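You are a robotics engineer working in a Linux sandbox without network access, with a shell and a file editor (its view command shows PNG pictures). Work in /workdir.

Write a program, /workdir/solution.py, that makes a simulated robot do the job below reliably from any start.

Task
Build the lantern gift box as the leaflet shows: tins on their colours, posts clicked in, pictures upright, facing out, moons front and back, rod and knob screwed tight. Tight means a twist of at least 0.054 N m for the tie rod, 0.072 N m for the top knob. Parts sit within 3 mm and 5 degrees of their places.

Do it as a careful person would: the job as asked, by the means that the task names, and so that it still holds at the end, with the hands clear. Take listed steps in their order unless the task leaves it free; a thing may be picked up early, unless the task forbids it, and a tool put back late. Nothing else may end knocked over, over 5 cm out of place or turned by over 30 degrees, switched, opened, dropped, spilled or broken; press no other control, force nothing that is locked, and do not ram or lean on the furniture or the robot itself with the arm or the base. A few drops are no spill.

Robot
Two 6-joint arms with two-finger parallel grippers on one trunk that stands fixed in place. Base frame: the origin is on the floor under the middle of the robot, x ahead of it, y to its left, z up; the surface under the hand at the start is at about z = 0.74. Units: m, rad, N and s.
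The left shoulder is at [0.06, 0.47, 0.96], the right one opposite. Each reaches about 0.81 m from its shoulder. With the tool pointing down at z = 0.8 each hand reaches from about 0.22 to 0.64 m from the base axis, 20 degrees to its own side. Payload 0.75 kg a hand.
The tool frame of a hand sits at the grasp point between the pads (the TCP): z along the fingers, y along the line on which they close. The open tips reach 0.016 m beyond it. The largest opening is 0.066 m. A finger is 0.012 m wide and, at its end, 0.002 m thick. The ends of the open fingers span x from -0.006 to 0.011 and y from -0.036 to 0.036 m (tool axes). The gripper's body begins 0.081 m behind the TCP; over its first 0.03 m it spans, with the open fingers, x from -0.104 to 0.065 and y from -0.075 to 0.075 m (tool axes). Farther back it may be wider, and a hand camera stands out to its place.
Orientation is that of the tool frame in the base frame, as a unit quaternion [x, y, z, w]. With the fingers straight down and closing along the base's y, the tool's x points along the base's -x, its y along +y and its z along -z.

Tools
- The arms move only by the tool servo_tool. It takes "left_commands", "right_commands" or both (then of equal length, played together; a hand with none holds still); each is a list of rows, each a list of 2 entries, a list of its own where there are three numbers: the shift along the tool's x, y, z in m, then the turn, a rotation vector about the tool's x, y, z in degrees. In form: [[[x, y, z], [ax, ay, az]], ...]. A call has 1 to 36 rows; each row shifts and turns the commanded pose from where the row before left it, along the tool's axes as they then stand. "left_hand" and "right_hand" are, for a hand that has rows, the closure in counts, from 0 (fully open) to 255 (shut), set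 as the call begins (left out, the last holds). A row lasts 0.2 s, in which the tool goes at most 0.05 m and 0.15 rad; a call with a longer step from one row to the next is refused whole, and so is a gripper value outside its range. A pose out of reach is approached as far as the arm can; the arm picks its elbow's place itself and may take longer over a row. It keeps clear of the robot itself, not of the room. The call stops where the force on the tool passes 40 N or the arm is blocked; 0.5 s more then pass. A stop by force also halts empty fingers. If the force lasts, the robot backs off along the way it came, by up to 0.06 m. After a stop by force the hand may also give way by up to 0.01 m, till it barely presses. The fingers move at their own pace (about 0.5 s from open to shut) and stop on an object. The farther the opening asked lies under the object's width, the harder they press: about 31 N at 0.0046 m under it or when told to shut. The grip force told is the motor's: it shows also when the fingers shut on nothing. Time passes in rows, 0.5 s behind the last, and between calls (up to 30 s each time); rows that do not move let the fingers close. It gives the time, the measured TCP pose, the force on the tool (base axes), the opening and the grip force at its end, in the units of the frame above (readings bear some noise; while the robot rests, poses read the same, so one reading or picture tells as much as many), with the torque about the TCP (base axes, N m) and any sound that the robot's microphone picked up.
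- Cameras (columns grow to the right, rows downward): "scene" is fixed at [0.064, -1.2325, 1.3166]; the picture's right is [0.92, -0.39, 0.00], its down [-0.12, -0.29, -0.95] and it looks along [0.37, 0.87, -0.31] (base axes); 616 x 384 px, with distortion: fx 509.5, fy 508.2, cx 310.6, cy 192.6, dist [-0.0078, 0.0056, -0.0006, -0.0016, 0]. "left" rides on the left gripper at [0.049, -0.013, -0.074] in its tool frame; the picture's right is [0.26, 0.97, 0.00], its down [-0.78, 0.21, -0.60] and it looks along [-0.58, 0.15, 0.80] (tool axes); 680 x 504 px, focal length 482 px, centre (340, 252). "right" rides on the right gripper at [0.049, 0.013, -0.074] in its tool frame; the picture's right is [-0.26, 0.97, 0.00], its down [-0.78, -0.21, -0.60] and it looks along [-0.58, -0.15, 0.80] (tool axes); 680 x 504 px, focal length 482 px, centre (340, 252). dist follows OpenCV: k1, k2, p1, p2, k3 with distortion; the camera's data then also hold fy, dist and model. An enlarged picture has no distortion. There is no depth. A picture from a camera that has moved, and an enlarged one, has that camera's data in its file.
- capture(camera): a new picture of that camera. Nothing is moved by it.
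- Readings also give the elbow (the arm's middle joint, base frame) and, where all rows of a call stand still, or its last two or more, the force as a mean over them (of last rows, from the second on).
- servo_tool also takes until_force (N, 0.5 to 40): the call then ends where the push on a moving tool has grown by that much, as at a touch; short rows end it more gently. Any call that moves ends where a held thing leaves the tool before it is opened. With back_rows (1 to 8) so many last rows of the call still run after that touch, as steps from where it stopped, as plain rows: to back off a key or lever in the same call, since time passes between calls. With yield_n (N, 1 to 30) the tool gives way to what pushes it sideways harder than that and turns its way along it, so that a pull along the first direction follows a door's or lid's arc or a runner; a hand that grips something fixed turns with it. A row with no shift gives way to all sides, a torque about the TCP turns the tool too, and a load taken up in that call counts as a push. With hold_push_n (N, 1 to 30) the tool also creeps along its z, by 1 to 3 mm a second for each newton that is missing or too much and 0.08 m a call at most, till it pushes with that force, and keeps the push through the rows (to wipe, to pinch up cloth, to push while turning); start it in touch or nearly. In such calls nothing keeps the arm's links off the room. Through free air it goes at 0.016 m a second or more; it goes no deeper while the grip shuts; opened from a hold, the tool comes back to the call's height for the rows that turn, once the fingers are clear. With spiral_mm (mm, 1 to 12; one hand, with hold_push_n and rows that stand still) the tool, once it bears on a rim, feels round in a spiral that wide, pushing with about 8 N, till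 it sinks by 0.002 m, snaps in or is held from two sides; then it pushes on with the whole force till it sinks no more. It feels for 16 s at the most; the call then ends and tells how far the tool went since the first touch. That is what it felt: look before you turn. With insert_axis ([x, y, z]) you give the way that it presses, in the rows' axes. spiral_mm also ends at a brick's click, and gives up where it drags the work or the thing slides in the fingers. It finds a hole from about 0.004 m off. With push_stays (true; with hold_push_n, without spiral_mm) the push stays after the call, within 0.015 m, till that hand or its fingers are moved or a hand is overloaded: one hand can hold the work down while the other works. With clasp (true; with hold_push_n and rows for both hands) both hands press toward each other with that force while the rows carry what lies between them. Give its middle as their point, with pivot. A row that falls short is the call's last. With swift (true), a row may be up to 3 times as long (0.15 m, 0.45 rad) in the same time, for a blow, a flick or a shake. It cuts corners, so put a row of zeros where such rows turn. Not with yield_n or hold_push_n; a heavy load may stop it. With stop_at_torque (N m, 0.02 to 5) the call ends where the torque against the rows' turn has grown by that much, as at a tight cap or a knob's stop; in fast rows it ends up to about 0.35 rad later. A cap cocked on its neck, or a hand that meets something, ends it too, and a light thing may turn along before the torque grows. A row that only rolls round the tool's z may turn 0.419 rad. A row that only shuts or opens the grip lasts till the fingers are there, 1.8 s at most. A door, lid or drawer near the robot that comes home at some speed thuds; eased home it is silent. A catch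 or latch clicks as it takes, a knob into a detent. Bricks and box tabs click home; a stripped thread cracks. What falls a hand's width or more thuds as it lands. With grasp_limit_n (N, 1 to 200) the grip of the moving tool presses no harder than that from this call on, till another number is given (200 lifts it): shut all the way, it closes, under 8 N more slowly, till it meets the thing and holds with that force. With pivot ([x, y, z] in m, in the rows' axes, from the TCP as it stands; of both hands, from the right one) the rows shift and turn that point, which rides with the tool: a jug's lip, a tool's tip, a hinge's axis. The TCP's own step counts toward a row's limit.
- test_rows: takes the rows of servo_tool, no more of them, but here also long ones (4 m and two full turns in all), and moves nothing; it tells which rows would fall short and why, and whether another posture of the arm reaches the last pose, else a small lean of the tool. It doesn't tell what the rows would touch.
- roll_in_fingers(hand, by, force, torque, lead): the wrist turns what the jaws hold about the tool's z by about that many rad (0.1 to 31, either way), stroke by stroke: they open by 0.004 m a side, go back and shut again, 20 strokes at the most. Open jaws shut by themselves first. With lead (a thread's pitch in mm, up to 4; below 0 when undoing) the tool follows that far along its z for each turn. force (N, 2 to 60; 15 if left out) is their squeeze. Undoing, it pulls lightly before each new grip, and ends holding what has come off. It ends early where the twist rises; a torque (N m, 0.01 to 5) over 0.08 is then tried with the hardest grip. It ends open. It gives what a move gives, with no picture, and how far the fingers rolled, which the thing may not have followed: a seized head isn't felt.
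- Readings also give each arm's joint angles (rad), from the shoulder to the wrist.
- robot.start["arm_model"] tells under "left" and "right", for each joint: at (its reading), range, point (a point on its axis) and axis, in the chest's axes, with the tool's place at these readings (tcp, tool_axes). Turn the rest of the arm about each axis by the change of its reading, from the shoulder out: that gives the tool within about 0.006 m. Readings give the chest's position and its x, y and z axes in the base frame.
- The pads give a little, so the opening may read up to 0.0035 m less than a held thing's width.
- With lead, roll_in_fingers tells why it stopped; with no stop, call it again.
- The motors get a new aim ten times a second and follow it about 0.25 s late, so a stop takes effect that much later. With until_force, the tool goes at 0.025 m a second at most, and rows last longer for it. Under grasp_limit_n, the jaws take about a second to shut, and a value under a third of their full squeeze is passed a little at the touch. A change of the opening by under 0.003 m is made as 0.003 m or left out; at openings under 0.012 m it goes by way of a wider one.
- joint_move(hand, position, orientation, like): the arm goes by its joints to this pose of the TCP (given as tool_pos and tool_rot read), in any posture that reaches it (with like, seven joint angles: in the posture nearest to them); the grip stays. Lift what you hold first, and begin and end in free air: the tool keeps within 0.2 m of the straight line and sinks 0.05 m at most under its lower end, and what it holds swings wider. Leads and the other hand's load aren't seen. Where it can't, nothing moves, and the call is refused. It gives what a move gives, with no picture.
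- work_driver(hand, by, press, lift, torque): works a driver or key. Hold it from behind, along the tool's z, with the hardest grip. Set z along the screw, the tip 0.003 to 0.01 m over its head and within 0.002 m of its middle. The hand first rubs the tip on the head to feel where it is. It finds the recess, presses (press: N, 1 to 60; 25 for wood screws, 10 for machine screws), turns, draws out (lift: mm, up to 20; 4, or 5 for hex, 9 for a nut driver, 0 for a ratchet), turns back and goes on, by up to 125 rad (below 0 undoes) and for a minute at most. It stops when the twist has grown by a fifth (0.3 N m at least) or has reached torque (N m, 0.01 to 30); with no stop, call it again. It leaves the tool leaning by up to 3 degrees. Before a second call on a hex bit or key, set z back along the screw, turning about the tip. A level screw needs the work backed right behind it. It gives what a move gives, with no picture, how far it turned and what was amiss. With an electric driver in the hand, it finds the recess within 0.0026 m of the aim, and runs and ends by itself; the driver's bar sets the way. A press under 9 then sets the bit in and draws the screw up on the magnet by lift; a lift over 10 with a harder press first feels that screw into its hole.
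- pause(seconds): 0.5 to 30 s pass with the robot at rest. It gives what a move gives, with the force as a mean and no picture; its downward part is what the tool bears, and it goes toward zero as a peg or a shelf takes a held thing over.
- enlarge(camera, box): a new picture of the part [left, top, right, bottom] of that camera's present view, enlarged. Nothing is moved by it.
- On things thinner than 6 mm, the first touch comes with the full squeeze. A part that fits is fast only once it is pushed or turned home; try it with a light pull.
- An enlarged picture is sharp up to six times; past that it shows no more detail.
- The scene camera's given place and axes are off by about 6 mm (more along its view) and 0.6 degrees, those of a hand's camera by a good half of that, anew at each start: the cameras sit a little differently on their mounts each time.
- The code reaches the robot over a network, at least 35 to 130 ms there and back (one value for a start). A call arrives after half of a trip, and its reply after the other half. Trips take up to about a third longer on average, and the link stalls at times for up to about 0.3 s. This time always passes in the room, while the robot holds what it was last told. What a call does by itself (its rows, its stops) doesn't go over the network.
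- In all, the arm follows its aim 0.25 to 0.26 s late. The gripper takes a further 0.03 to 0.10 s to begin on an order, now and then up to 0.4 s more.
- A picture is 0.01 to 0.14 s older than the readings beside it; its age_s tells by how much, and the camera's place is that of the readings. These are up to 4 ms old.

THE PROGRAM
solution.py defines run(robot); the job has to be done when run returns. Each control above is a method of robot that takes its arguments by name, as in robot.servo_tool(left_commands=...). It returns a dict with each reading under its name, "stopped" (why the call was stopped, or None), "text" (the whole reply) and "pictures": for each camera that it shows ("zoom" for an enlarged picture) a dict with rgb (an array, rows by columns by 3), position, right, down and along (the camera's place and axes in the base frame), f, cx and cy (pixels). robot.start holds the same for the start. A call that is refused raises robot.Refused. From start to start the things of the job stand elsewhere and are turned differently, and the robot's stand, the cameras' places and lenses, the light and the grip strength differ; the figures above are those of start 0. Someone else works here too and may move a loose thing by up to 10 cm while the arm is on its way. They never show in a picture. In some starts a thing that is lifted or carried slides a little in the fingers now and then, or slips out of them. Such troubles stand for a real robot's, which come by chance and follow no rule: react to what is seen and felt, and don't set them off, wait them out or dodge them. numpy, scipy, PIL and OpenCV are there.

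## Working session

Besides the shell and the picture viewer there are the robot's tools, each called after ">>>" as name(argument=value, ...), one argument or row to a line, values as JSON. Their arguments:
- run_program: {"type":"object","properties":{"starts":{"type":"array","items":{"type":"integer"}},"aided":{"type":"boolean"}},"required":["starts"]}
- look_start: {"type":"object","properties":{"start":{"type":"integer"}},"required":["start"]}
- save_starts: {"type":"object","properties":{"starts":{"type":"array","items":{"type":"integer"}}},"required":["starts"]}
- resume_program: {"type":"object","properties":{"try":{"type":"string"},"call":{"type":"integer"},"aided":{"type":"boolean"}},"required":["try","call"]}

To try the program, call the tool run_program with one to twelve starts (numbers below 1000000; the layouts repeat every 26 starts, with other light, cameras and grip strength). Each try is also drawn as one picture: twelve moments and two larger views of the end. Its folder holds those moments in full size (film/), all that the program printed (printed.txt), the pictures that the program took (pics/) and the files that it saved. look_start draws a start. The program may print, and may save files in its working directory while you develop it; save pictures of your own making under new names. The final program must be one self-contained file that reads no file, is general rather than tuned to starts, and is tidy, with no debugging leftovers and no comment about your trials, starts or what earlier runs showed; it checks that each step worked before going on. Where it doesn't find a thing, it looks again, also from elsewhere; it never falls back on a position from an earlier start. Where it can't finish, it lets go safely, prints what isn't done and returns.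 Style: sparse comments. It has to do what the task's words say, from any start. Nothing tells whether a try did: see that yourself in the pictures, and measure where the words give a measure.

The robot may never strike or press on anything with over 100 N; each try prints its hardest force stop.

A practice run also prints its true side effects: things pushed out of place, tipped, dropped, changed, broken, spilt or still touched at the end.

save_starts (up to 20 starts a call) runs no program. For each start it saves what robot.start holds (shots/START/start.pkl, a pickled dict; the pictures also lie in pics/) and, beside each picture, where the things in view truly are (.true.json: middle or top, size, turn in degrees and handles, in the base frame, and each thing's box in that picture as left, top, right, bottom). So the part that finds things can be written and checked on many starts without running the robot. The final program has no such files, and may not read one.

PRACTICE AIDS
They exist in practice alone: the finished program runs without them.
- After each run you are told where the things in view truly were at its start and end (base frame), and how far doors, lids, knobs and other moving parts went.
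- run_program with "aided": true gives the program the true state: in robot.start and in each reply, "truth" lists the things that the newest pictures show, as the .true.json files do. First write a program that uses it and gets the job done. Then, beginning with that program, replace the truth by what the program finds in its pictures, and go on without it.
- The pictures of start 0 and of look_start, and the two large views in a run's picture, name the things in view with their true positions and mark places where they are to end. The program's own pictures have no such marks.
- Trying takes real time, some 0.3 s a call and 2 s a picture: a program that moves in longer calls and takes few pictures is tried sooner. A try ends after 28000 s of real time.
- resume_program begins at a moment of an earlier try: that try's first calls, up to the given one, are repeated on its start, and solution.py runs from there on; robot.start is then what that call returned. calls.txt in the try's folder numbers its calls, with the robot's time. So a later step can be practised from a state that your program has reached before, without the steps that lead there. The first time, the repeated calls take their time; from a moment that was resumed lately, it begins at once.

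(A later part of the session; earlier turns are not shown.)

```bash
cd /workdir; for s in $(seq 163 174); do echo "== $s"; grep -hE "DROP|OUTCOME|RETRY|STOP|lay |gripped" runs/073_start$s/log.txt | cut -c1-200; done; tail -20 runs/073_start173/printed.txt
```

```text
== 163
[74]    gripped 43.3 [-0.97  0.57  0.07 -0.01 -0.35  0.09]
[75] OUTCOME large roof ok 17
[76] DROP large roof [ 0.45 -0.12  0.94] [-0.98 -0.08  0.16]
[79] RETRY the large roof was dropped on purpose ['step:3029']
[100]    gripped 43.3 [-0.09  0.68 -1.42 -0.17  0.1   0.11]
[101] OUTCOME large roof ok 22
[102] DROP large roof [ 0.47 -0.09  0.94] [-0.98 -0.07  0.17]
[105] RETRY the large roof was dropped on purpose ['step:3029']
[125]    gripped 43.3 [-0.85  0.18 -0.03 -0.12 -0.05  0.13]
[126] OUTCOME large roof ok 21
[127] DROP large roof [ 0.51 -0.09  0.92] [-0.93 -0.07  0.35]
[130] RETRY the large roof was dropped on purpose ['step:3029']
[152]    gripped 43.3 [ 0.03  0.81 -0.97 -0.21  0.08  0.18]
[154] OUTCOME large roof ok 24
== 164
[68]    gripped 31.0 [-0.23 -0.13 -0.02 -0.   -0.1   0.07]
[69] OUTCOME small roof ok 12
[70] DROP small roof [ 0.49 -0.11  0.91] [-1.   -0.03 -0.02]
[73] RETRY the small roof was dropped on purpose ['step:3029']
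[91]    gripped 7.7 [ 0.25  2.03 -0.57 -0.72 -0.07 -0.02]
[92]    lay 39.34678417544721 [ 0.29 -0.45  0.81] [-0.15  0.84 -0.53]
[107] RETRY the right arm met something on its way ['step:3030', 'place_roof:2670', 'lay_roof:2657', 'find_roofs:1819', 'search_views:1811', 'look:1418', 'travel:1295']
[125]    gripped 31.0 [ 0.77  0.42  0.39  0.29  0.02 -0.32]
[126] OUTCOME small roof ok 53
[127] DROP small roof [ 0.45 -0.13  0.93] [-1.   -0.09  0.02]
[130] RETRY the small roof was dropped on purpose ['step:3029']
[150]    gripped 6.8 [-1.38  2.02 -4.07  0.22 -0.21 -0.09]
[151]    lay 39.25497452834634 [ 0.31 -0.45  0.8 ] [-0.15  0.84 -0.53]
[166] RETRY the right arm met something on its way ['step:3030', 'place_roof:2670', 'lay_roof:2657', 'find_roofs:1819', 'search_views:1811', 'look:1418', 'travel:1295']
[175] RETRY the right arm met something on its way ['step:3030', 'place_roof:2665', 'find_roofs:1819', 'search_views:1811', 'look:1418', 'travel:1295']
[191]    gripped 31.0 [-0.22  0.09  0.05 -0.29 -0.05 -0.19]
[192] OUTCOME small roof ok 62
[193] DROP small roof [ 0.5  -0.09  0.89] [-0.99 -0.05  0.15]
[196] RETRY the small roof was dropped on purpose ['step:3029']
[216]    gripped 31.0 [ 0.48  0.3   0.05 -0.   -0.03 -0.13]
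[217] OUTCOME small roof ok 21
== 165
[102]    gripped 43.4 [-0.81  0.91 -2.49  0.25 -0.38  0.09]
[103] OUTCOME large roof ok 17
    job.travel(arm,q); arm.load=None; roof.attach(None); note('DROP',roof.name,roof.place,roof.T[:3,2])
== 166
[99]    gripped 31.0 [-0.42  0.06  0.02  0.   -0.14 -0.09]
[100] OUTCOME small roof ok 12
[101] DROP small roof [ 0.47 -0.04  0.94] [-0.98 -0.17  0.13]
[104] RETRY the small roof was dropped on purpose ['step:3029']
[126]    gripped 11.799999999999999 [ 2.11  1.23  4.78 -0.17  0.16 -0.16]
[128]    lay 39.308924072154426 [ 0.29 -0.45  0.8 ] [ 0.15  0.84 -0.53]
[141] RETRY the right arm met something on its way ['step:3030', 'place_roof:2670', 'lay_roof:2657', 'find_roofs:1819', 'search_views:1811', 'look:1418', 'travel:1295']
[160]    gripped 31.0 [ 0.74 -0.21 -0.3   0.15  0.12 -0.13]
[161] OUTCOME small roof ok 57
[162] DROP small roof [ 0.49 -0.05  0.93] [-0.99 -0.06  0.1 ]
[165] RETRY the small roof was dropped on purpose ['step:3029']
[184]    gripped 9.6 [-0.64  5.19 -2.39 -0.72 -0.39  0.16]
[185]    lay 39.25409048103875 [ 0.31 -0.45  0.8 ] [-0.15  0.84 -0.53]
[199] RETRY the right arm met something on its way ['step:3030', 'place_roof:2670', 'lay_roof:2657', 'find_roofs:1819', 'search_views:1811', 'look:1418', 'travel:1295']
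[208] RETRY the right arm met something on its way ['step:3030', 'place_roof:2665', 'find_roofs:1819', 'search_views:1811', 'look:1418', 'travel:1295']
[226]    gripped 31.0 [ 1.01  1.16 -0.29  0.03  0.15 -0.26]
[227] OUTCOME small roof ok 62
[228] DROP small roof [ 0.44 -0.08  0.93] [-0.99 -0.1  -0.06]
[231] RETRY the small roof was dropped on purpose ['step:3029']
[250]    gripped 11.5 [-1.47 -2.51 -0.5   0.65 -0.18 -0.31]
[251]    lay 39.38604378575615 [ 0.28 -0.45  0.8 ] [-0.15  0.84 -0.53]
[264] RETRY the right arm met something on its way ['step:3030', 'place_roof:2670', 'lay_roof:2657', 'find_roofs:1819', 'search_views:1811', 'look:1418', 'travel:1295']
[283]    gripped 31.0 [-0.03  0.    0.03  0.01  0.29 -0.18]
[284]     right servo_tool STOP stopped in row 7 (right hand): the held thing left the tool; the commanded pose is now the measured one 
[284] RETRY the small roof slipped from the fingers ['step:3030', 'place_roof:2675', 'hold:3018', 'hold:2127', 'take:2117', 'lift:1030', 'follow:2984', 'follow:993', 'send:969', 'call:3007', 'call:960
[303]    gripped 31.0 [-0.26  0.19  0.23 -0.25 -0.22 -0.15]
[304] OUTCOME small roof ok 73
== 167
[108]    gripped 43.2 [ 0.47 -0.56  0.   -0.06  0.18 -0.4 ]
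[109] OUTCOME large roof ok 15
    job.travel(arm,q); arm.load=None; roof.attach(None); note('DROP',roof.name,roof.place,roof.T[:3,2])
== 168
[75]    gripped 31.0 [-1.33  0.53 -0.26 -0.12 -0.35 -0.  ]
[76] OUTCOME small roof ok 16
[77] DROP small roof [ 0.46 -0.08  0.92] [-0.99 -0.02  0.11]
[80] RETRY the small roof was dropped on purpose ['step:3029']
[101]    gripped 11.0 [ 0.48 -2.96 -0.79  0.48 -0.06 -0.3 ]
[102]    lay 39.38738593390973 [ 0.28 -0.45  0.8 ] [-0.15  0.84 -0.53]
[115] RETRY the right arm met something on its way ['step:3030', 'place_roof:2670', 'lay_roof:2657', 'find_roofs:1819', 'search_views:1811', 'look:1418', 'travel:1295']
[124] RETRY the right arm met something on its way ['step:3030', 'place_roof:2665', 'find_roofs:1819', 'search_views:1811', 'look:1418', 'travel:1295']
[133] RETRY the right arm met something on its way ['step:3030', 'place_roof:2665', 'find_roofs:1819', 'search_views:1811', 'look:1418', 'travel:1295']
[140] RETRY the right arm met something on its way ['step:3030', 'place_roof:2665', 'find_roofs:1819', 'search_views:1811', 'look:1418', 'travel:1295']
[149] RETRY the right arm met something on its way ['step:3030', 'place_roof:2665', 'find_roofs:1819', 'search_views:1811', 'look:1418', 'travel:1295']
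[167]    gripped 31.0 [-1.14 -0.54 -0.45  0.17 -0.27  0.13]
[168] OUTCOME small roof ok 88
    job.travel(arm,q); arm.load=None; roof.attach(None); note('DROP',roof.name,roof.place,roof.T[:3,2])
== 169
[74]    gripped 43.2 [ 0.47  0.07  0.74  0.03  0.14 -0.01]
[75] OUTCOME large roof ok 15
[76] DROP large roof [ 0.45 -0.09  0.95] [-0.98 -0.16  0.14]
[79] RETRY the large roof was dropped on purpose ['step:3029']
[101]    gripped 43.2 [-1.4   1.12  0.32 -0.32 -0.43 -0.02]
[102] OUTCOME large roof ok 23
[103] DROP large roof [ 0.45 -0.11  0.95] [-0.97 -0.07 -0.22]
[106] RETRY the large roof was dropped on purpose ['step:3029']
[126]    gripped 18.4 [-0.08  0.21  0.09 -0.08  0.05  0.09]
[128]    lay 39.133461384954785 [ 0.32 -0.35  0.85] [-0.15  0.84 -0.53]
[148]    gripped 43.2 [-0.24  0.56  0.49 -0.14 -0.19 -0.18]
[150] OUTCOME large roof ok 44
[151] DROP large roof [ 0.45 -0.14  0.91] [-0.99 -0.04  0.11]
[154] RETRY the large roof was dropped on purpose ['step:3029']
[175]    gripped 43.2 [-0.07  0.67 -1.64 -0.01 -0.15 -0.11]
[176] OUTCOME large roof ok 22
== 170
[75]    gripped 30.9 [ 0.09  0.18  0.23 -0.08 -0.01  0.06]
[76] OUTCOME small roof ok 13
[77] DROP small roof [ 0.44 -0.1   0.96] [-0.99 -0.04 -0.1 ]
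[80] RETRY the small roof was dropped on purpose ['step:3029']
[97]    gripped 7.5 [-0.35 -2.5  -1.35  0.43 -0.01  0.24]
[98]    lay 39.27242549961809 [ 0.29 -0.45  0.81] [ 0.42  0.73 -0.53]
[111] RETRY the right arm met something on its way ['step:3030', 'place_roof:2670', 'lay_roof:2657', 'find_roofs:1819', 'search_views:1811', 'look:1418', 'travel:1295']
[130]    gripped 30.9 [ 0.9   0.36  0.39 -0.15  0.3  -0.5 ]
[131] OUTCOME small roof ok 51
[132] DROP small roof [ 0.46 -0.05  0.91] [-0.99 -0.01  0.17]
[135] RETRY the small roof was dropped on purpose ['step:3029']
[157]    gripped 30.9 [-0.41 -0.08 -0.3   0.07 -0.14 -0.1 ]
[158] OUTCOME small roof ok 23
[159] DROP small roof [ 0.48 -0.06  0.96] [-0.93 -0.02 -0.35]
[162] RETRY the small roof was dropped on purpose ['step:3029']
[181]    gripped 30.9 [-0.53  0.63 -0.06 -0.22 -0.17 -0.03]
[182] OUTCOME small roof ok 20
== 171
[81]    gripped 31.099999999999998 [-0.61 -0.35 -0.22  0.07 -0.09 -0.01]
[82] OUTCOME small roof ok 15
[83] DROP small roof [ 0.51 -0.06  0.93] [-0.99 -0.11 -0.04]
[86] RETRY the small roof was dropped on purpose ['step:3029']
[106]    gripped 8.9 [-1.89  2.36 -2.52 -0.22 -0.54  0.01]
[107]    lay 39.21847327222706 [ 0.29 -0.36  0.82] [ 0.42 -0.73 -0.53]
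[120] RETRY the right arm met something on its way ['step:3030', 'place_roof:2670', 'lay_roof:2657', 'find_roofs:1819', 'search_views:1811', 'look:1418', 'travel:1295']
[133] RETRY the small roof isn't where it was ['step:3030', 'place_roof:2675', 'hold:3018', 'hold:2127', 'take:2114', 'grasp:2095', 'confirm:1670']
[144] RETRY the right arm met something on its way ['recover:2784', 'find_part:3011', 'find_part:1711', 'find_roofs:1819', 'search_views:1811', 'look:1418', 'travel:1295']
[163]    gripped 31.099999999999998 [ 0.53  0.17 -0.1   0.08  0.16  0.05]
[164] OUTCOME small roof ok 78
[165] DROP small roof [ 0.44 -0.08  0.89] [-0.99 -0.12  0.01]
[168] RETRY the small roof was dropped on purpose ['step:3029']
[189]    gripped 7.8 [-0.39 -2.66 -0.86  0.71 -0.01  0.1 ]
[190]    lay 39.27123268309046 [ 0.29 -0.45  0.81] [ 0.42  0.73 -0.53]
[191]     right servo_tool STOP stopped in row 26 (right hand): the held thing left the tool; the commanded pose is now the measured one 
[191] RETRY the small roof slipped from the fingers ['step:3030', 'place_roof:2670', 'lay_roof:2649', 'travel:1294', 'follow:2984', 'follow:993', 'send:969', 'call:3007', 'call:960']
[201] RETRY the right arm met something on its way ['recover:2784', 'find_part:3011', 'find_part:1711', 'find_roofs:1819', 'search_views:1811', 'look:1418', 'travel:1295']
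[218]    gripped 10.0 [-0.34 -3.4  -1.14  0.45  0.09  0.14]
[219]    lay 38.9300095972324 [ 0.35 -0.41  0.8 ] [-0.8   0.29 -0.53]
[241]    gripped 31.099999999999998 [-1.12  0.88 -0.52 -0.2  -0.24 -0.15]
[242] OUTCOME small roof ok 74
[243] DROP small roof [ 0.49 -0.07  0.91] [-1.   -0.04 -0.09]
[246] RETRY the small roof was dropped on purpose ['step:3029']
[263]    gripped 10.0 [-0.92  2.78 -0.23 -0.45 -0.04 -0.27]
[265]    lay 39.25515897466134 [ 0.31 -0.45  0.8 ] [-0.15  0.84 -0.53]
[279] RETRY the right arm met something on its way ['step:3030', 'place_roof:2670', 'lay_roof:2657', 'find_roofs:1819', 'search_views:1811', 'look:1418', 'travel:1295']
[288] RETRY the right arm met something on its way ['step:3030', 'place_roof:2665', 'find_roofs:1819', 'search_views:1811', 'look:1418', 'travel:1295']
[305]    gripped 31.099999999999998 [ 0.47 -1.43  0.22 -0.01  0.18  0.05]
[306] OUTCOME small roof ok 60
== 172
[79]    gripped 43.49999999999999 [-0.   -0.13  0.07  0.01  0.01  0.01]
[80] OUTCOME large roof ok 15
[81] DROP large roof [ 0.45 -0.12  0.91] [-1.   -0.02  0.09]
[84] RETRY the large roof was dropped on purpose ['step:3029']
[105]    gripped 43.49999999999999 [-1.29 -0.06  0.25 -0.09 -0.5  -0.09]
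[106] OUTCOME large roof ok 22
[107] DROP large roof [ 0.45 -0.1   0.92] [-0.99 -0.04 -0.1 ]
[110] RETRY the large roof was dropped on purpose ['step:3029']
[124] RETRY the large roof isn't where it was ['step:3030', 'place_roof:2668', 'pinch_eaves:2631', 'grasp:2095', 'confirm:1670']
[143] RETRY the large roof isn't where it was ['step:3030', 'place_roof:2668', 'pinch_eaves:2631', 'grasp:2095', 'confirm:1670']
[162] RETRY the large roof isn't where it was ['step:3030', 'place_roof:2668', 'pinch_eaves:2631', 'grasp:2095', 'confirm:1670']
[181]    gripped 18.2 [ 0.61 -0.29  0.21 -0.09 -0.07 -0.26]
[183]    lay 38.78163848519887 [ 0.31 -0.32  0.85] [-0.15 -0.84 -0.53]
[207]    gripped 43.49999999999999 [-0.32  0.94 -0.33 -0.28 -0.12  0.22]
[209] OUTCOME large roof ok 99
[210] DROP large roof [ 0.46 -0.09  0.94] [-0.99 -0.09 -0.05]
[213] RETRY the large roof was dropped on purpose ['step:3029']
[224] RETRY no way to take the large roof ['step:3030', 'place_roof:2668', 'pinch_eaves:2629', 'choose:1457']
[226] RETRY no way to take the large roof ['step:3030', 'place_roof:2668', 'pinch_eaves:2629', 'choose:1457']
[238]    gripped 16.6 [ 0.95  4.65  4.15 -0.09  0.2  -0.64]
[240]    lay 39.30066784023057 [ 0.26 -0.45  0.85] [ 0.15  0.84 -0.53]
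[254] RETRY the right arm met something on its way ['step:3030', 'place_roof:2670', 'lay_roof:2657', 'find_roofs:1819', 'search_views:1811', 'look:1418', 'travel:1295']
[263] RETRY the right arm met something on its way ['step:3030', 'place_roof:2665', 'find_roofs:1819', 'search_views:1811', 'look:1418', 'travel:1295']
[272] RETRY the right arm met something on its way ['step:3030', 'place_roof:2665', 'find_roofs:1819', 'search_views:1811', 'look:1418', 'travel:1295']
[281] RETRY the right arm met something on its way ['step:3030', 'place_roof:2665', 'find_roofs:1819', 'search_views:1811', 'look:1418', 'travel:1295']
[298]    gripped 43.49999999999999 [ 0.91 -0.62  0.18  0.43  0.35  0.24]
[300] OUTCOME large roof ok 87
== 173
[73]    gripped 43.4 [-1.48  0.36 -1.87 -0.12 -0.24  0.06]
[74] OUTCOME large roof ok 16
    job.travel(arm,q); arm.load=None; roof.attach(None); note('DROP',roof.name,roof.place,roof.T[:3,2])
== 174
[95]    gripped 43.3 [-0.31  0.11  0.23 -0.04 -0.09 -0.  ]
[97] OUTCOME large roof ok 14
[98] DROP large roof [ 0.46 -0.05  0.98] [-0.91 -0.12 -0.4 ]
[101] RETRY the large roof was dropped on purpose ['step:3029']
[115] RETRY the large roof isn't where it was ['step:3030', 'place_roof:2675', 'hold:3018', 'hold:2127', 'take:2114', 'grasp:2095', 'confirm:1670']
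[130] RETRY the large roof isn't where it was ['step:3030', 'place_roof:2675', 'hold:3018', 'hold:2127', 'take:2114', 'grasp:2095', 'confirm:1670']
[167]    gripped 18.2 [ 0.21 -0.49  0.88  0.25  0.22 -0.04]
[169]    lay 38.972713940111994 [ 0.31 -0.5   0.85] [ 0.65  0.55 -0.53]
[183] RETRY the right arm met something on its way ['step:3030', 'place_roof:2670', 'lay_roof:2657', 'find_roofs:1819', 'search_views:1811', 'look:1418', 'travel:1295']
[190] RETRY the right arm met something on its way ['step:3030', 'place_roof:2665', 'find_roofs:1819', 'search_views:1811', 'look:1418', 'travel:1295']
[199] RETRY the right arm met something on its way ['step:3030', 'place_roof:2665', 'find_roofs:1819', 'search_views:1811', 'look:1418', 'travel:1295']
[216]    gripped 43.3 [-1.13 -0.79 -0.14  0.09 -0.35 -0.14]
[217] OUTCOME large roof ok 116
[218] DROP large roof [ 0.47 -0.12  0.91] [-0.98 -0.02  0.19]
[221] RETRY the large roof was dropped on purpose ['step:3029']
[243]    gripped 43.3 [-0.91  0.63 -1.84 -0.18 -0.12 -0.13]
[244] OUTCOME large roof ok 23
    job.travel(arm,q); arm.load=None; roof.attach(None); note('DROP',roof.name,roof.place,roof.T[:3,2])
TypeError: unsupported operand type(s) for -: 'NoneType' and 'float'
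```

```bash
cd /workdir; grep -nE "^\[(9[2-9]|10[0-9]|11[0-2])\]" runs/073_start164/log.txt | cut -c1-260; sed -n 95,112p runs/073_start164/calls.txt | cut -c1-260
```

```text
110:[92]    lay 39.34678417544721 [ 0.29 -0.45  0.81] [-0.15  0.84 -0.53]
111:[99]    viewpoint 0.95 False [[ 0.64  0.34 -0.69]
113:[102]    viewpoint 0.95 False [[ 0.15  0.71 -0.69]
115:[104]    roof small roof (171, 0.3584905660377358) [ 0.26 -0.11  0.94] -89.72023988020165 [0. 0. 1.] [0.8, -0.0, -0.6, -1.0, -1.1, -1.2]
116:[104]    viewpoint 0.95 False [[ 0.67 -0.27 -0.69]
118:[106]    viewpoint 0.95 False [[ 0.64  0.34 -0.69]
120:[107]     right servo_tool   right hand out of reach, approached as far as the arm can: row 8 (row 8: the arm would meet the robot's body; short by 0.006 m and 0.035 rad)
121:[107] RETRY the right arm met something on its way ['step:3030', 'place_roof:2670', 'lay_roof:2657', 'find_roofs:1819', 'search_views:1811', 'look:1418', 'travel:1295']
122:[109]    viewpoint 0.95 False [[ 0.57  0.44 -0.69]
124:[111]    viewpoint 0.95 False [[ 0.03  0.72 -0.69]
95 236.2 s servo_tool
96 237.6 s servo_tool
97 240.2 s servo_tool
98 242.2 s servo_tool
99 243.6 s servo_tool
100 251.6 s servo_tool
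101 252.4 s servo_tool
102 252.5 s capture
103 255.8 s servo_tool
104 255.9 s capture
105 276.2 s servo_tool
106 276.3 s capture
107 278.8 s servo_tool
108 279.8 s servo_tool
109 281.0 s servo_tool
110 286.2 s servo_tool
111 286.3 s capture
112 289.6 s servo_tool
```

```bash
cd /workdir; cat src/e_cell.py
```

```text
# ---------------------------------------------------------------- moving about and looking

class Cell:
    """Both arms and the things around them."""

    def __init__(self, robot):
        self.left, self.right = self.arms = Arm(robot, "left"), Arm(robot, "right")
        self.left.mate, self.right.mate = self.right, self.left
        self.calibration = Calibration(self.arms)
        self.room = Body("room", room_shape())
        self.things = []
        self.dice, self.stray = np.random.default_rng(0), 0.0

    @property
    def scene(self):
        return [self.room] + self.things + self.left.bodies + self.right.bodies

    def gap(self, arm, q, ignore=(), opening=None, limit=0.03, load=True, ghosts=()):
        """How near the arm, at these joint angles, and its load come to anything else."""
        T, points, axes = arm.chain.walk(q)
        hand = arm.hand.shape if opening is None else hand_shape(round(opening / MM))
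        clouds = [apply(T, hand.skin), apply(T @ arm.camera.T, arm.camera.shape.skin)]
        if load and arm.load is not None:
            clouds.append(apply(T @ arm.load.T, arm.load.shape.skin))
        clouds += [apply(pose, link.shape.skin[::3]) for pose, link in zip(arm.link_poses(points, axes), arm.links)]
        others = [b for b in [*self.things, self.room, *arm.mate.bodies, *ghosts] if b is not arm.load and b not in ignore]
        poses = [b.pose for b in others]
        middles = np.array([apply(pose, b.shape.ball[0]) for b, pose in zip(others, poses)])
        radii = np.array([b.shape.ball[1] for b in others])
        for P in clouds:
            lo, hi = P.min(0), P.max(0)
            limit = min(limit, lo[2] - TABLE)
            apart = np.linalg.norm(np.maximum(0, np.maximum(lo - middles, middles - hi)), axis=1) - radii
            for i in np.flatnonzero(apart < limit + 0.02):
                more = 0.015 if others[i] in arm.mate.bodies or others[i] in ghosts else 0.0
                limit = others[i].shape.gap(apply(inv(poses[i]), P), limit + more) - more
        return limit

    def room_for(self, body, pose, limit):
        """How near a body would come to other things at this pose."""
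        return min(other.shape.gap(apply(inv(other.pose) @ pose, body.shape.skin), limit)
                   for other in self.things + [self.room] if not other.rides_on(body))

    def whim(self):
        """Breaks near ties another way each time that a step is tried again."""
        return 0.15 * self.stray * self.dice.uniform()

    def route(self, arm, goal, margin=0.022):
        """A joint path to the goal that keeps clear of everything."""
        start = arm.q
        ends = [(arm.chain.pose(q)[:3, 3], self.gap(arm, q)) for q in (start, goal)]
        if min(self.gap(arm, goal, self.things), 0.01) < min(self.gap(arm, goal, self.things + arm.mate.bodies), 0.01):
            return None

        def leg(a, b):
            n = int(np.abs((b - a) * [0.6, 0.6, 0.5, 0.3, 0.3, 0.14]).sum() / 0.03) + 1
            return [a + (b - a) * (k + 1) / n for k in range(n)]

        @functools.lru_cache(None)
        def free(a, b):
            path = leg(np.array(a), np.array(b))
            for q in path[1::2] + path[::2]:
                p = arm.chain.pose(q)[:3, 3]
                need = min([margin] + [gap - 0.3 * abs(gap) - 0.001 + 0.15 * norm((p - end) * [1, 1, 0.2]) for end, gap in ends])
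                if self.gap(arm, q, limit=margin + 1e-6) < need:
                    return False
            return True

        def raised(q, height, aside=(0, 0, 0)):
            T = shifted(arm.chain.pose(q), EZ * height + aside)
            inward = unit((arm.chain.shoulder - T[:3, 3]) * [1, 1, 0])
            upright = frame(T[:3, 3], swing(T[:3, 2], -EZ) @ T[:3, :3])
            for back, righted in itertools.product(np.arange(0, 0.2, 0.01), (0, 0.5, 1) if arm.chain.stretch(T) < 0.9 else (0,)):
                found = arm.chain.solve(shifted(blend(T, upright, righted), inward * back), q[5])
                if found is not None:
                    return found
            return q

        def ways():
            yield []
            heights = (0, 0.05, 0.1, 0.16, 0.23)
            for a, b in sorted(itertools.product(heights, heights), key=sum)[1:]:
                yield [raised(q, h) for q, h in ((start, a), (goal, b)) if h]
            for n in range(240):
                (a, b, c), asides = self.dice.choice(heights, 3), self.dice.normal(0, 0.09, (3, 3)) * [1, 1, 0]
                middle = raised(start + self.dice.uniform() * (goal - start), c, asides[2])
                yield [raised(start, a, asides[0] * a * n / 30), middle, raised(goal, b, asides[1] * b * n / 30)]

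        for vias in ways():
            stops = [start] + vias + [goal]
            if all(free(tuple(a), tuple(b)) for a, b in zip(stops, stops[1:])):
                return list(zip(stops, stops[1:]))
        return None

    def back_off(self, arm):
        """Lifts the hand, and what it holds, straight up till it is clear."""
        path = [arm.q]
        while len(path) < 22 and self.gap(arm, path[-1], arm.mate.bodies) < 0.011:
            q = arm.chain.solve(shifted(arm.pose, EZ * 0.01 * len(path)), arm.q[5], 0.99)
            if q is None:
                break
            path.append(q)
        if len(path) > 1:
            arm.follow(path[1:], still=2)

    def rest(self, arm):
        goal = arm.solve(frame((0.3, 0.4 * arm.sign, 1.08), aim(-0.2 * arm.sign)), np.zeros(6))
        if np.abs(goal - arm.q).max() > 0.08:
            self.travel(arm, goal, 0, False)

    def travel(self, arm, goal, still=3, make_way=True):
        if goal is arm.q:
            return
        legs, path = self.route(arm, goal), []
        if legs is None and make_way:
            self.rest(arm.mate)
            legs = self.route(arm, goal) or self.route(arm, goal, 0.012)
        if legs is None:
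            raise Trouble(f"no free way for the {arm.side} arm")
        for a, b in legs:
            poses = [arm.chain.pose(a + (b - a) * s) for s in np.linspace(0, 1, 7)]
            n = int(6 * max(np.linalg.norm(untwist(inv(A) @ B).reshape(2, 3) / [[0.04], [0.125]], axis=1).max()
                            for A, B in zip(poses, poses[1:]))) + 1
            path += [a + (b - a) * (k + 1) / n for k in range(n)] + [b]
        if arm.follow(path, still=still):
            raise Trouble(f"the {arm.side} arm met something on its way")

    def viewpoint(self, arm, points, azimuths, distances=(0.27,), tilts=(10, 0, 25, 40), hidden=(), ghosts=(), stay=False):
        """Joint angles from which the arm's camera sees most of the points, for the first azimuths that serve."""
        points = np.reshape(points, (-1, 3))
        hand = Body("hand", arm.hand.shape)
        lens = View({"rgb": np.zeros((504, 680, 3), np.uint8), "f": 482.0, "cx": 340.0, "cy": 252.0}, Body("lens", None, arm.camera.T, hand))
        blockers = [b for b in [hand, self.room, *self.things, *arm.mate.bodies] if b not in hidden and b is not arm.load]
        options = [(0.0, arm.q)] if stay and norm(arm.camera.place - points.mean(0)) < max(distances) else []
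        for (i, azimuth), (j, distance), (k, tilt) in itertools.product(*map(enumerate, (azimuths, distances, tilts))):
            R = aim((azimuth + self.stray) * DEG, tilt * DEG)
            q = arm.chain.solve(frame(points.mean(0) - R @ apply(arm.camera.T, EZ * distance), R), 0.0, 0.97)
            if q is not None:
                options.append((0.05 + 0.15 * i / len(azimuths) + 0.04 * j + 0.01 * k, q))
        best = (-np.inf, None)
        for cost, q in sorted(options, key=lambda o: o[0]):
            if 1 - cost > best[0]:
                hand.T = arm.chain.pose(q)
                score = (lens.clear(points, blockers, margin=0.002) & lens.inside(lens.project(points), 35)).mean() - cost
                if score > best[0] and self.gap(arm, q, ghosts=ghosts) >= 0.022:
                    best = (score, q)
        if best[1] is None:
            raise NoView(f"the {arm.side} hand finds no place to look from")
        note("   viewpoint", round(best[0], 2), best[1] is arm.q, (arm.chain.pose(best[1]) @ arm.camera.T)[:3, 2:].T)  #dbg
        return best[1]

    def candidates(self, views, body, scene, stances, region, step, count=3, floor=TABLE):
        """The poses within a region where the pictures' colours suit the body, and what stands in it, best."""
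        parts = [part for part in self.family(body) if part is not body] + [body]
        marks = [(colour, apply(inv(body.pose) @ part.pose, P), weight) for part in parts for colour, P, weight in part.shape.marks]
        if not marks:
            return
        (x0, x1), (y0, y1) = region
        places = np.array(list(itertools.product(np.arange(x0, x1, step), np.arange(y0, y1, step), [0.0])))
        others = [other for other in scene if other not in parts]
        score = sum(view.scan(marks, others, stances, places, floor + 0.03) for view in views) / len(views)
        for other in others:
            if other in self.things:
                score[:, other.shape.distances(apply(inv(other.pose), places + EZ * (floor + 0.02))) < 0.4 * body.shape.ball[1]] = -1
        for _ in range(count):
            k, i = np.unravel_index(score.argmax(), score.shape)
            note("   candidate", body.name, round(score[k, i], 2), places[i] + stances[k][:3, 3], round(yaw_of(stances[k]) / DEG))  #dbg
            if score[k, i] < 0.15:
                return
            yield shifted(stances[k], places[i])
            score[:, np.linalg.norm(places - places[i], axis=1) < 3 * step] = -1

    def sift(self, views, part, colour, scene, count=4):
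        """Scores and poses of a part, in any posture, where the pictures show its colour within its outline and not around it."""
        dice, middle, (P, weight) = self.dice, part.shape.core, part.shape.probes
        corners = np.vstack([hull.points for hull in part.shape.hulls]) - middle
        frees = [view.unhidden([body for body in scene if body is not part], TABLE + 0.036) for view in views]

        def floor(R):
            return TABLE - (R[:, 2] @ corners.T).min(1)

        def rate(R, p, blur):
            points, height = P @ R.transpose(0, 2, 1) + p[:, None], p[:, 2] - floor(R)
            votes = [view.sample(view.project(points), free * view.vote(colour, blur)) @ weight for view, free in zip(views, frees)]
            return np.mean(votes, 0) - 20 * np.maximum(-height, 0) - 4 * np.maximum(height - 0.032, 0)
        seeds = []
        for view, free in zip(views, frees):
            chance = np.maximum(free * view.vote(colour), 1e-9).ravel().astype(float)
            rows, columns = np.unravel_index(dice.choice(len(chance), 6000, p=chance / chance.sum()), free.shape)
            R = Rotation.from_euler("ZY", np.c_[dice.uniform(0, 360, 6000), dice.uniform(-30, 200, 6000).clip(0, 90)], True).as_matrix()
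            seeds.append((R, view.onto(np.c_[columns, rows], (floor(R) + dice.choice([0, 0.029], 6000))[:, None])))
        R, p = (np.concatenate(x) for x in zip(*seeds))
        best = np.argsort(-rate(R, p, 6))[:200]
        for scale in np.geomspace(12, 1.5, 14):
            R, p = np.repeat(R[best], 30, 0), np.repeat(p[best], 30, 0)
            step = dice.normal(0, spread(scale, scale), (len(p), 6)) * (dice.random((len(p), 6)) < 0.4) * (np.arange(len(p)) % 30 > 0)[:, None]
            R, p = R @ Rotation.from_rotvec(step[:, 3:]).as_matrix(), p + (R @ step[:, :3, None])[..., 0]
            score = rate(R, p, max(2, scale / 2))
            best = score.reshape(-1, 30).argmax(1) + np.arange(0, len(p), 30)
        found = []
        for i in best[np.argsort(-score[best])]:
            T = frame(p[i] - R[i] @ middle, R[i])
            if score[i] > 0.08 and len(found) < count and all(norm(p[i] - apply(other, middle)) > 0.02 for _, other in found):
                found.append((score[i], T))
        return found

    def align(self, view, body, targets, scene, reach):
        """Turns a body about the camera so that the targets' edges lie roughly on the picture's."""
        rolls = np.arange(-6, 7, 1.5) * DEG if reach > 45 else (0.0,)
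        shift, roll = view.slide(targets, scene, reach, rolls)
        turn = rot(np.array([-shift[1], shift[0], 0]) / view.f) @ rot(EZ * roll)
        camera = view.camera.pose
        body.T = rigid(body.T @ inv(body.pose) @ camera @ frame(R=turn) @ inv(camera) @ body.pose)

    def sight(self, arm, view, body, targets, reach=15, least=0.5, hidden=()):
        """Measures a landmark from the camera and hands that to the calibration."""
        before, scene = body.T.copy(), [other for other in self.scene if other not in hidden]
        self.align(view, body, targets, scene, reach)
        loose = Loose(body, 20, 5, inv(body.pose) @ arm.camera.pose)
        fit = Fit([view], targets, [loose], scene, (12, 8, 5, 3, 2))
        hits, share = fit.support()
        good = hits > 60 and share > least
        note("   sight", arm.side, body.name, hits, round(share, 2), untwist(inv(before) @ body.T) / spread(1, 1))  #dbg
        snap(view, targets, scene, "sight")  #dbg
        moved = norm(body.place - before[:3, 3]) > (np.inf, 0.03, 0.008)[min(self.calibration.count(arm, body), 2)]
        if good and not moved:
            self.calibration.add(arm, body, fit.covariance(body))
        body.T = before
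        if good and moved:
            raise Missing(body)
        return good

    def measure_mount(self, arm, views):
        """Finds the camera's place on the hand from where the open fingers show."""
        before, starts = arm.camera.T, []
        for depth in np.arange(-0.012, 0.013, 0.004):
            arm.camera.T = arm.mount @ frame(EZ * depth)
            shift = np.median([view.slide([arm.hand], [], 60)[0] for view in views], 0)
            starts.append(arm.camera.T @ frame(np.r_[-shift / views[0].f * (0.1 - depth), 0]))
        loose = Loose(arm.camera, (3.5, 3.5, 5), 0.35)
        fit = best_fit(views, [arm.hand], [loose], [], starts, (8, 5, 3, 2, 1.5), 3)
        note("   mount", arm.side, untwist(inv(arm.mount) @ arm.camera.T) / spread(1, 1), fit.support(), fit.fits)  #dbg
        if fit.support()[1] > 0.8:
            self.calibration.mounts[arm] = arm.camera.T.copy(), fit.covariance(arm.camera) + np.diag(spread(0.3, 0.1) ** 2)
        else:
            arm.camera.T = before

    def look(self, arm, points, azimuths, distances, tilts=(10, 0, 25, 40), hidden=(), keep=False):
        self.travel(arm, self.viewpoint(arm, points, azimuths, distances, tilts, hidden), still=4)
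        return arm.capture(keep)

    def choose(self, arm, part, options, opening, lift, release=None, good=0.007):
        """Of the options (cost, tool pose on the part, place for the part), the cheapest that the arm reaches with room to spare."""
        known = {}

        def hover(pose):
            """Around a lying part the fingertips may come right down to the table."""
            return 0.006 if pose[2, 2] < 0.5 else 0.0

        def check(T, low, height, opening, ignore=()):
            key = T.tobytes()
            if key not in known:
                poses = [arm.chain.solve(shifted(T, EZ * h), 0.0, 0.98) for h in (low, height)]
                known[key] = None
                if all(q is not None for q in poses):
                    strain = 8 * abs(poses[0][3]) + 5 * abs(poses[0][5]) + 500 * max(0, arm.chain.stretch(shifted(T, EZ * height)) - 0.95)
                    known[key] = strain, functools.cache(lambda: min(self.gap(arm, q, [*ignore, *arm.mate.bodies], opening, good, load=False)
                                                                     for q in (poses[0], (3 * poses[0] + poses[1]) / 4)))
            return known[key]

        ranked = []
        for cost, G, place in options:
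            pick = check(part.pose @ G, hover(part.pose), lift[0], opening)
            put = pick and (place is None and (0.0, lambda: good) or check(place @ G, hover(place), lift[1], release or opening, (part,)))
            if put:
                ranked.append((cost + pick[0] + put[0], pick[1], put[1], G, place))
        best = (np.inf, None)
        for cost, pick, put, G, place in sorted(ranked, key=lambda o: o[0]):
            if cost >= best[0]:
                break
            if cost + 10000 * (good - pick()) < best[0]:
                room = min(pick(), put())
                cost += 10000 * (good - room) + 1000 * (room < 0.001)
                if room > 0.001 - 0.0003 * abs(self.stray) and cost < best[0]:
                    best = (cost, (G, place))
                    chosen = (round(cost), round(room / MM, 1), len(ranked))  #dbg
        if best[1] is None:
            raise NoGrip(f"no way to take the {part.name}")
        note("   choose", part.name, chosen, "pick z", (part.pose @ best[1][0])[:3, 2], "at", best[1][0][:3, 3] / MM)  #dbg
        return best[1]

    def family(self, body, but=()):
        return [other for other in self.things if other.rides_on(body) and other.name not in but]

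    def watch(self, arm, part, floor=0.0):
        """Fits a held part and the box to both hands' pictures, also on the guess that either has slid; gives how well the part fits."""
        views, base, scene = [arm.mate.capture(), arm.capture()], self.base, self.scene
        self.calibration.forget(base)
        base.T = level(*base.place, yaw_of(base.T))
        box, before = self.family(base, ("tin", "panel")), (part.T, base.T)
        in_hand = Loose(part, (4, 0.8, 4), (1.2, 4, 0.8), inv(part.T) @ frame(EZ * 0.008))
        on_table = [Loose(base, (3, 3, 1), (0.2, 0.2, 2)), Loose(arm.mate.hand, 1, 0.2)]
        best_fit(views, box, on_table, scene, [base.T] + on_table[0].guesses(views, box, scene, (14, 14, 0), (0, 0, 7), 7))
        starts = [part.T] + in_hand.guesses(views, [part], scene, (7, 0, 7), (0, 6, 0), 6, 2)
        part.T = shifted(part.T, arm.pose[2, :3] * -0.008)
        starts += in_hand.guesses(views, [part], scene, (16, 0, 16), (0, 20, 0), 10, 3)
        lowest = (base.pose @ part.goal)[2, 3] + floor - 0.003
        best_fit(views, [part], [in_hand], scene, starts, possible=lambda: part.place[2] > lowest)
        fit = Fit(views, [part] + box, [in_hand] + on_table, scene, (5, 3, 2))
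        box_share, part_share = fit.support(box)[1], fit.support([part])[1]
        self.stats = [fit.support([part], v) for v in views], fit.support([part]), fit.support(box), best_fit.fits  #dbg
        note("   watch", part.name, [(h, round(s, 2)) for b in ([part], box) for v in views for h, s in [fit.support(b, v)]], best_fit.fits, untwist(before[0] @ inv(part.T)) / spread(1, 1), untwist(inv(before[1]) @ self.base.T) / spread(1, 1))  #dbg
        for view in views: snap(view, [part] + box, self.scene, "watch")  #dbg
        arm.mate.update()
        if box_share < 0.3:
            part.T, base.T = before
            raise Missing(base)
        return part_share
```

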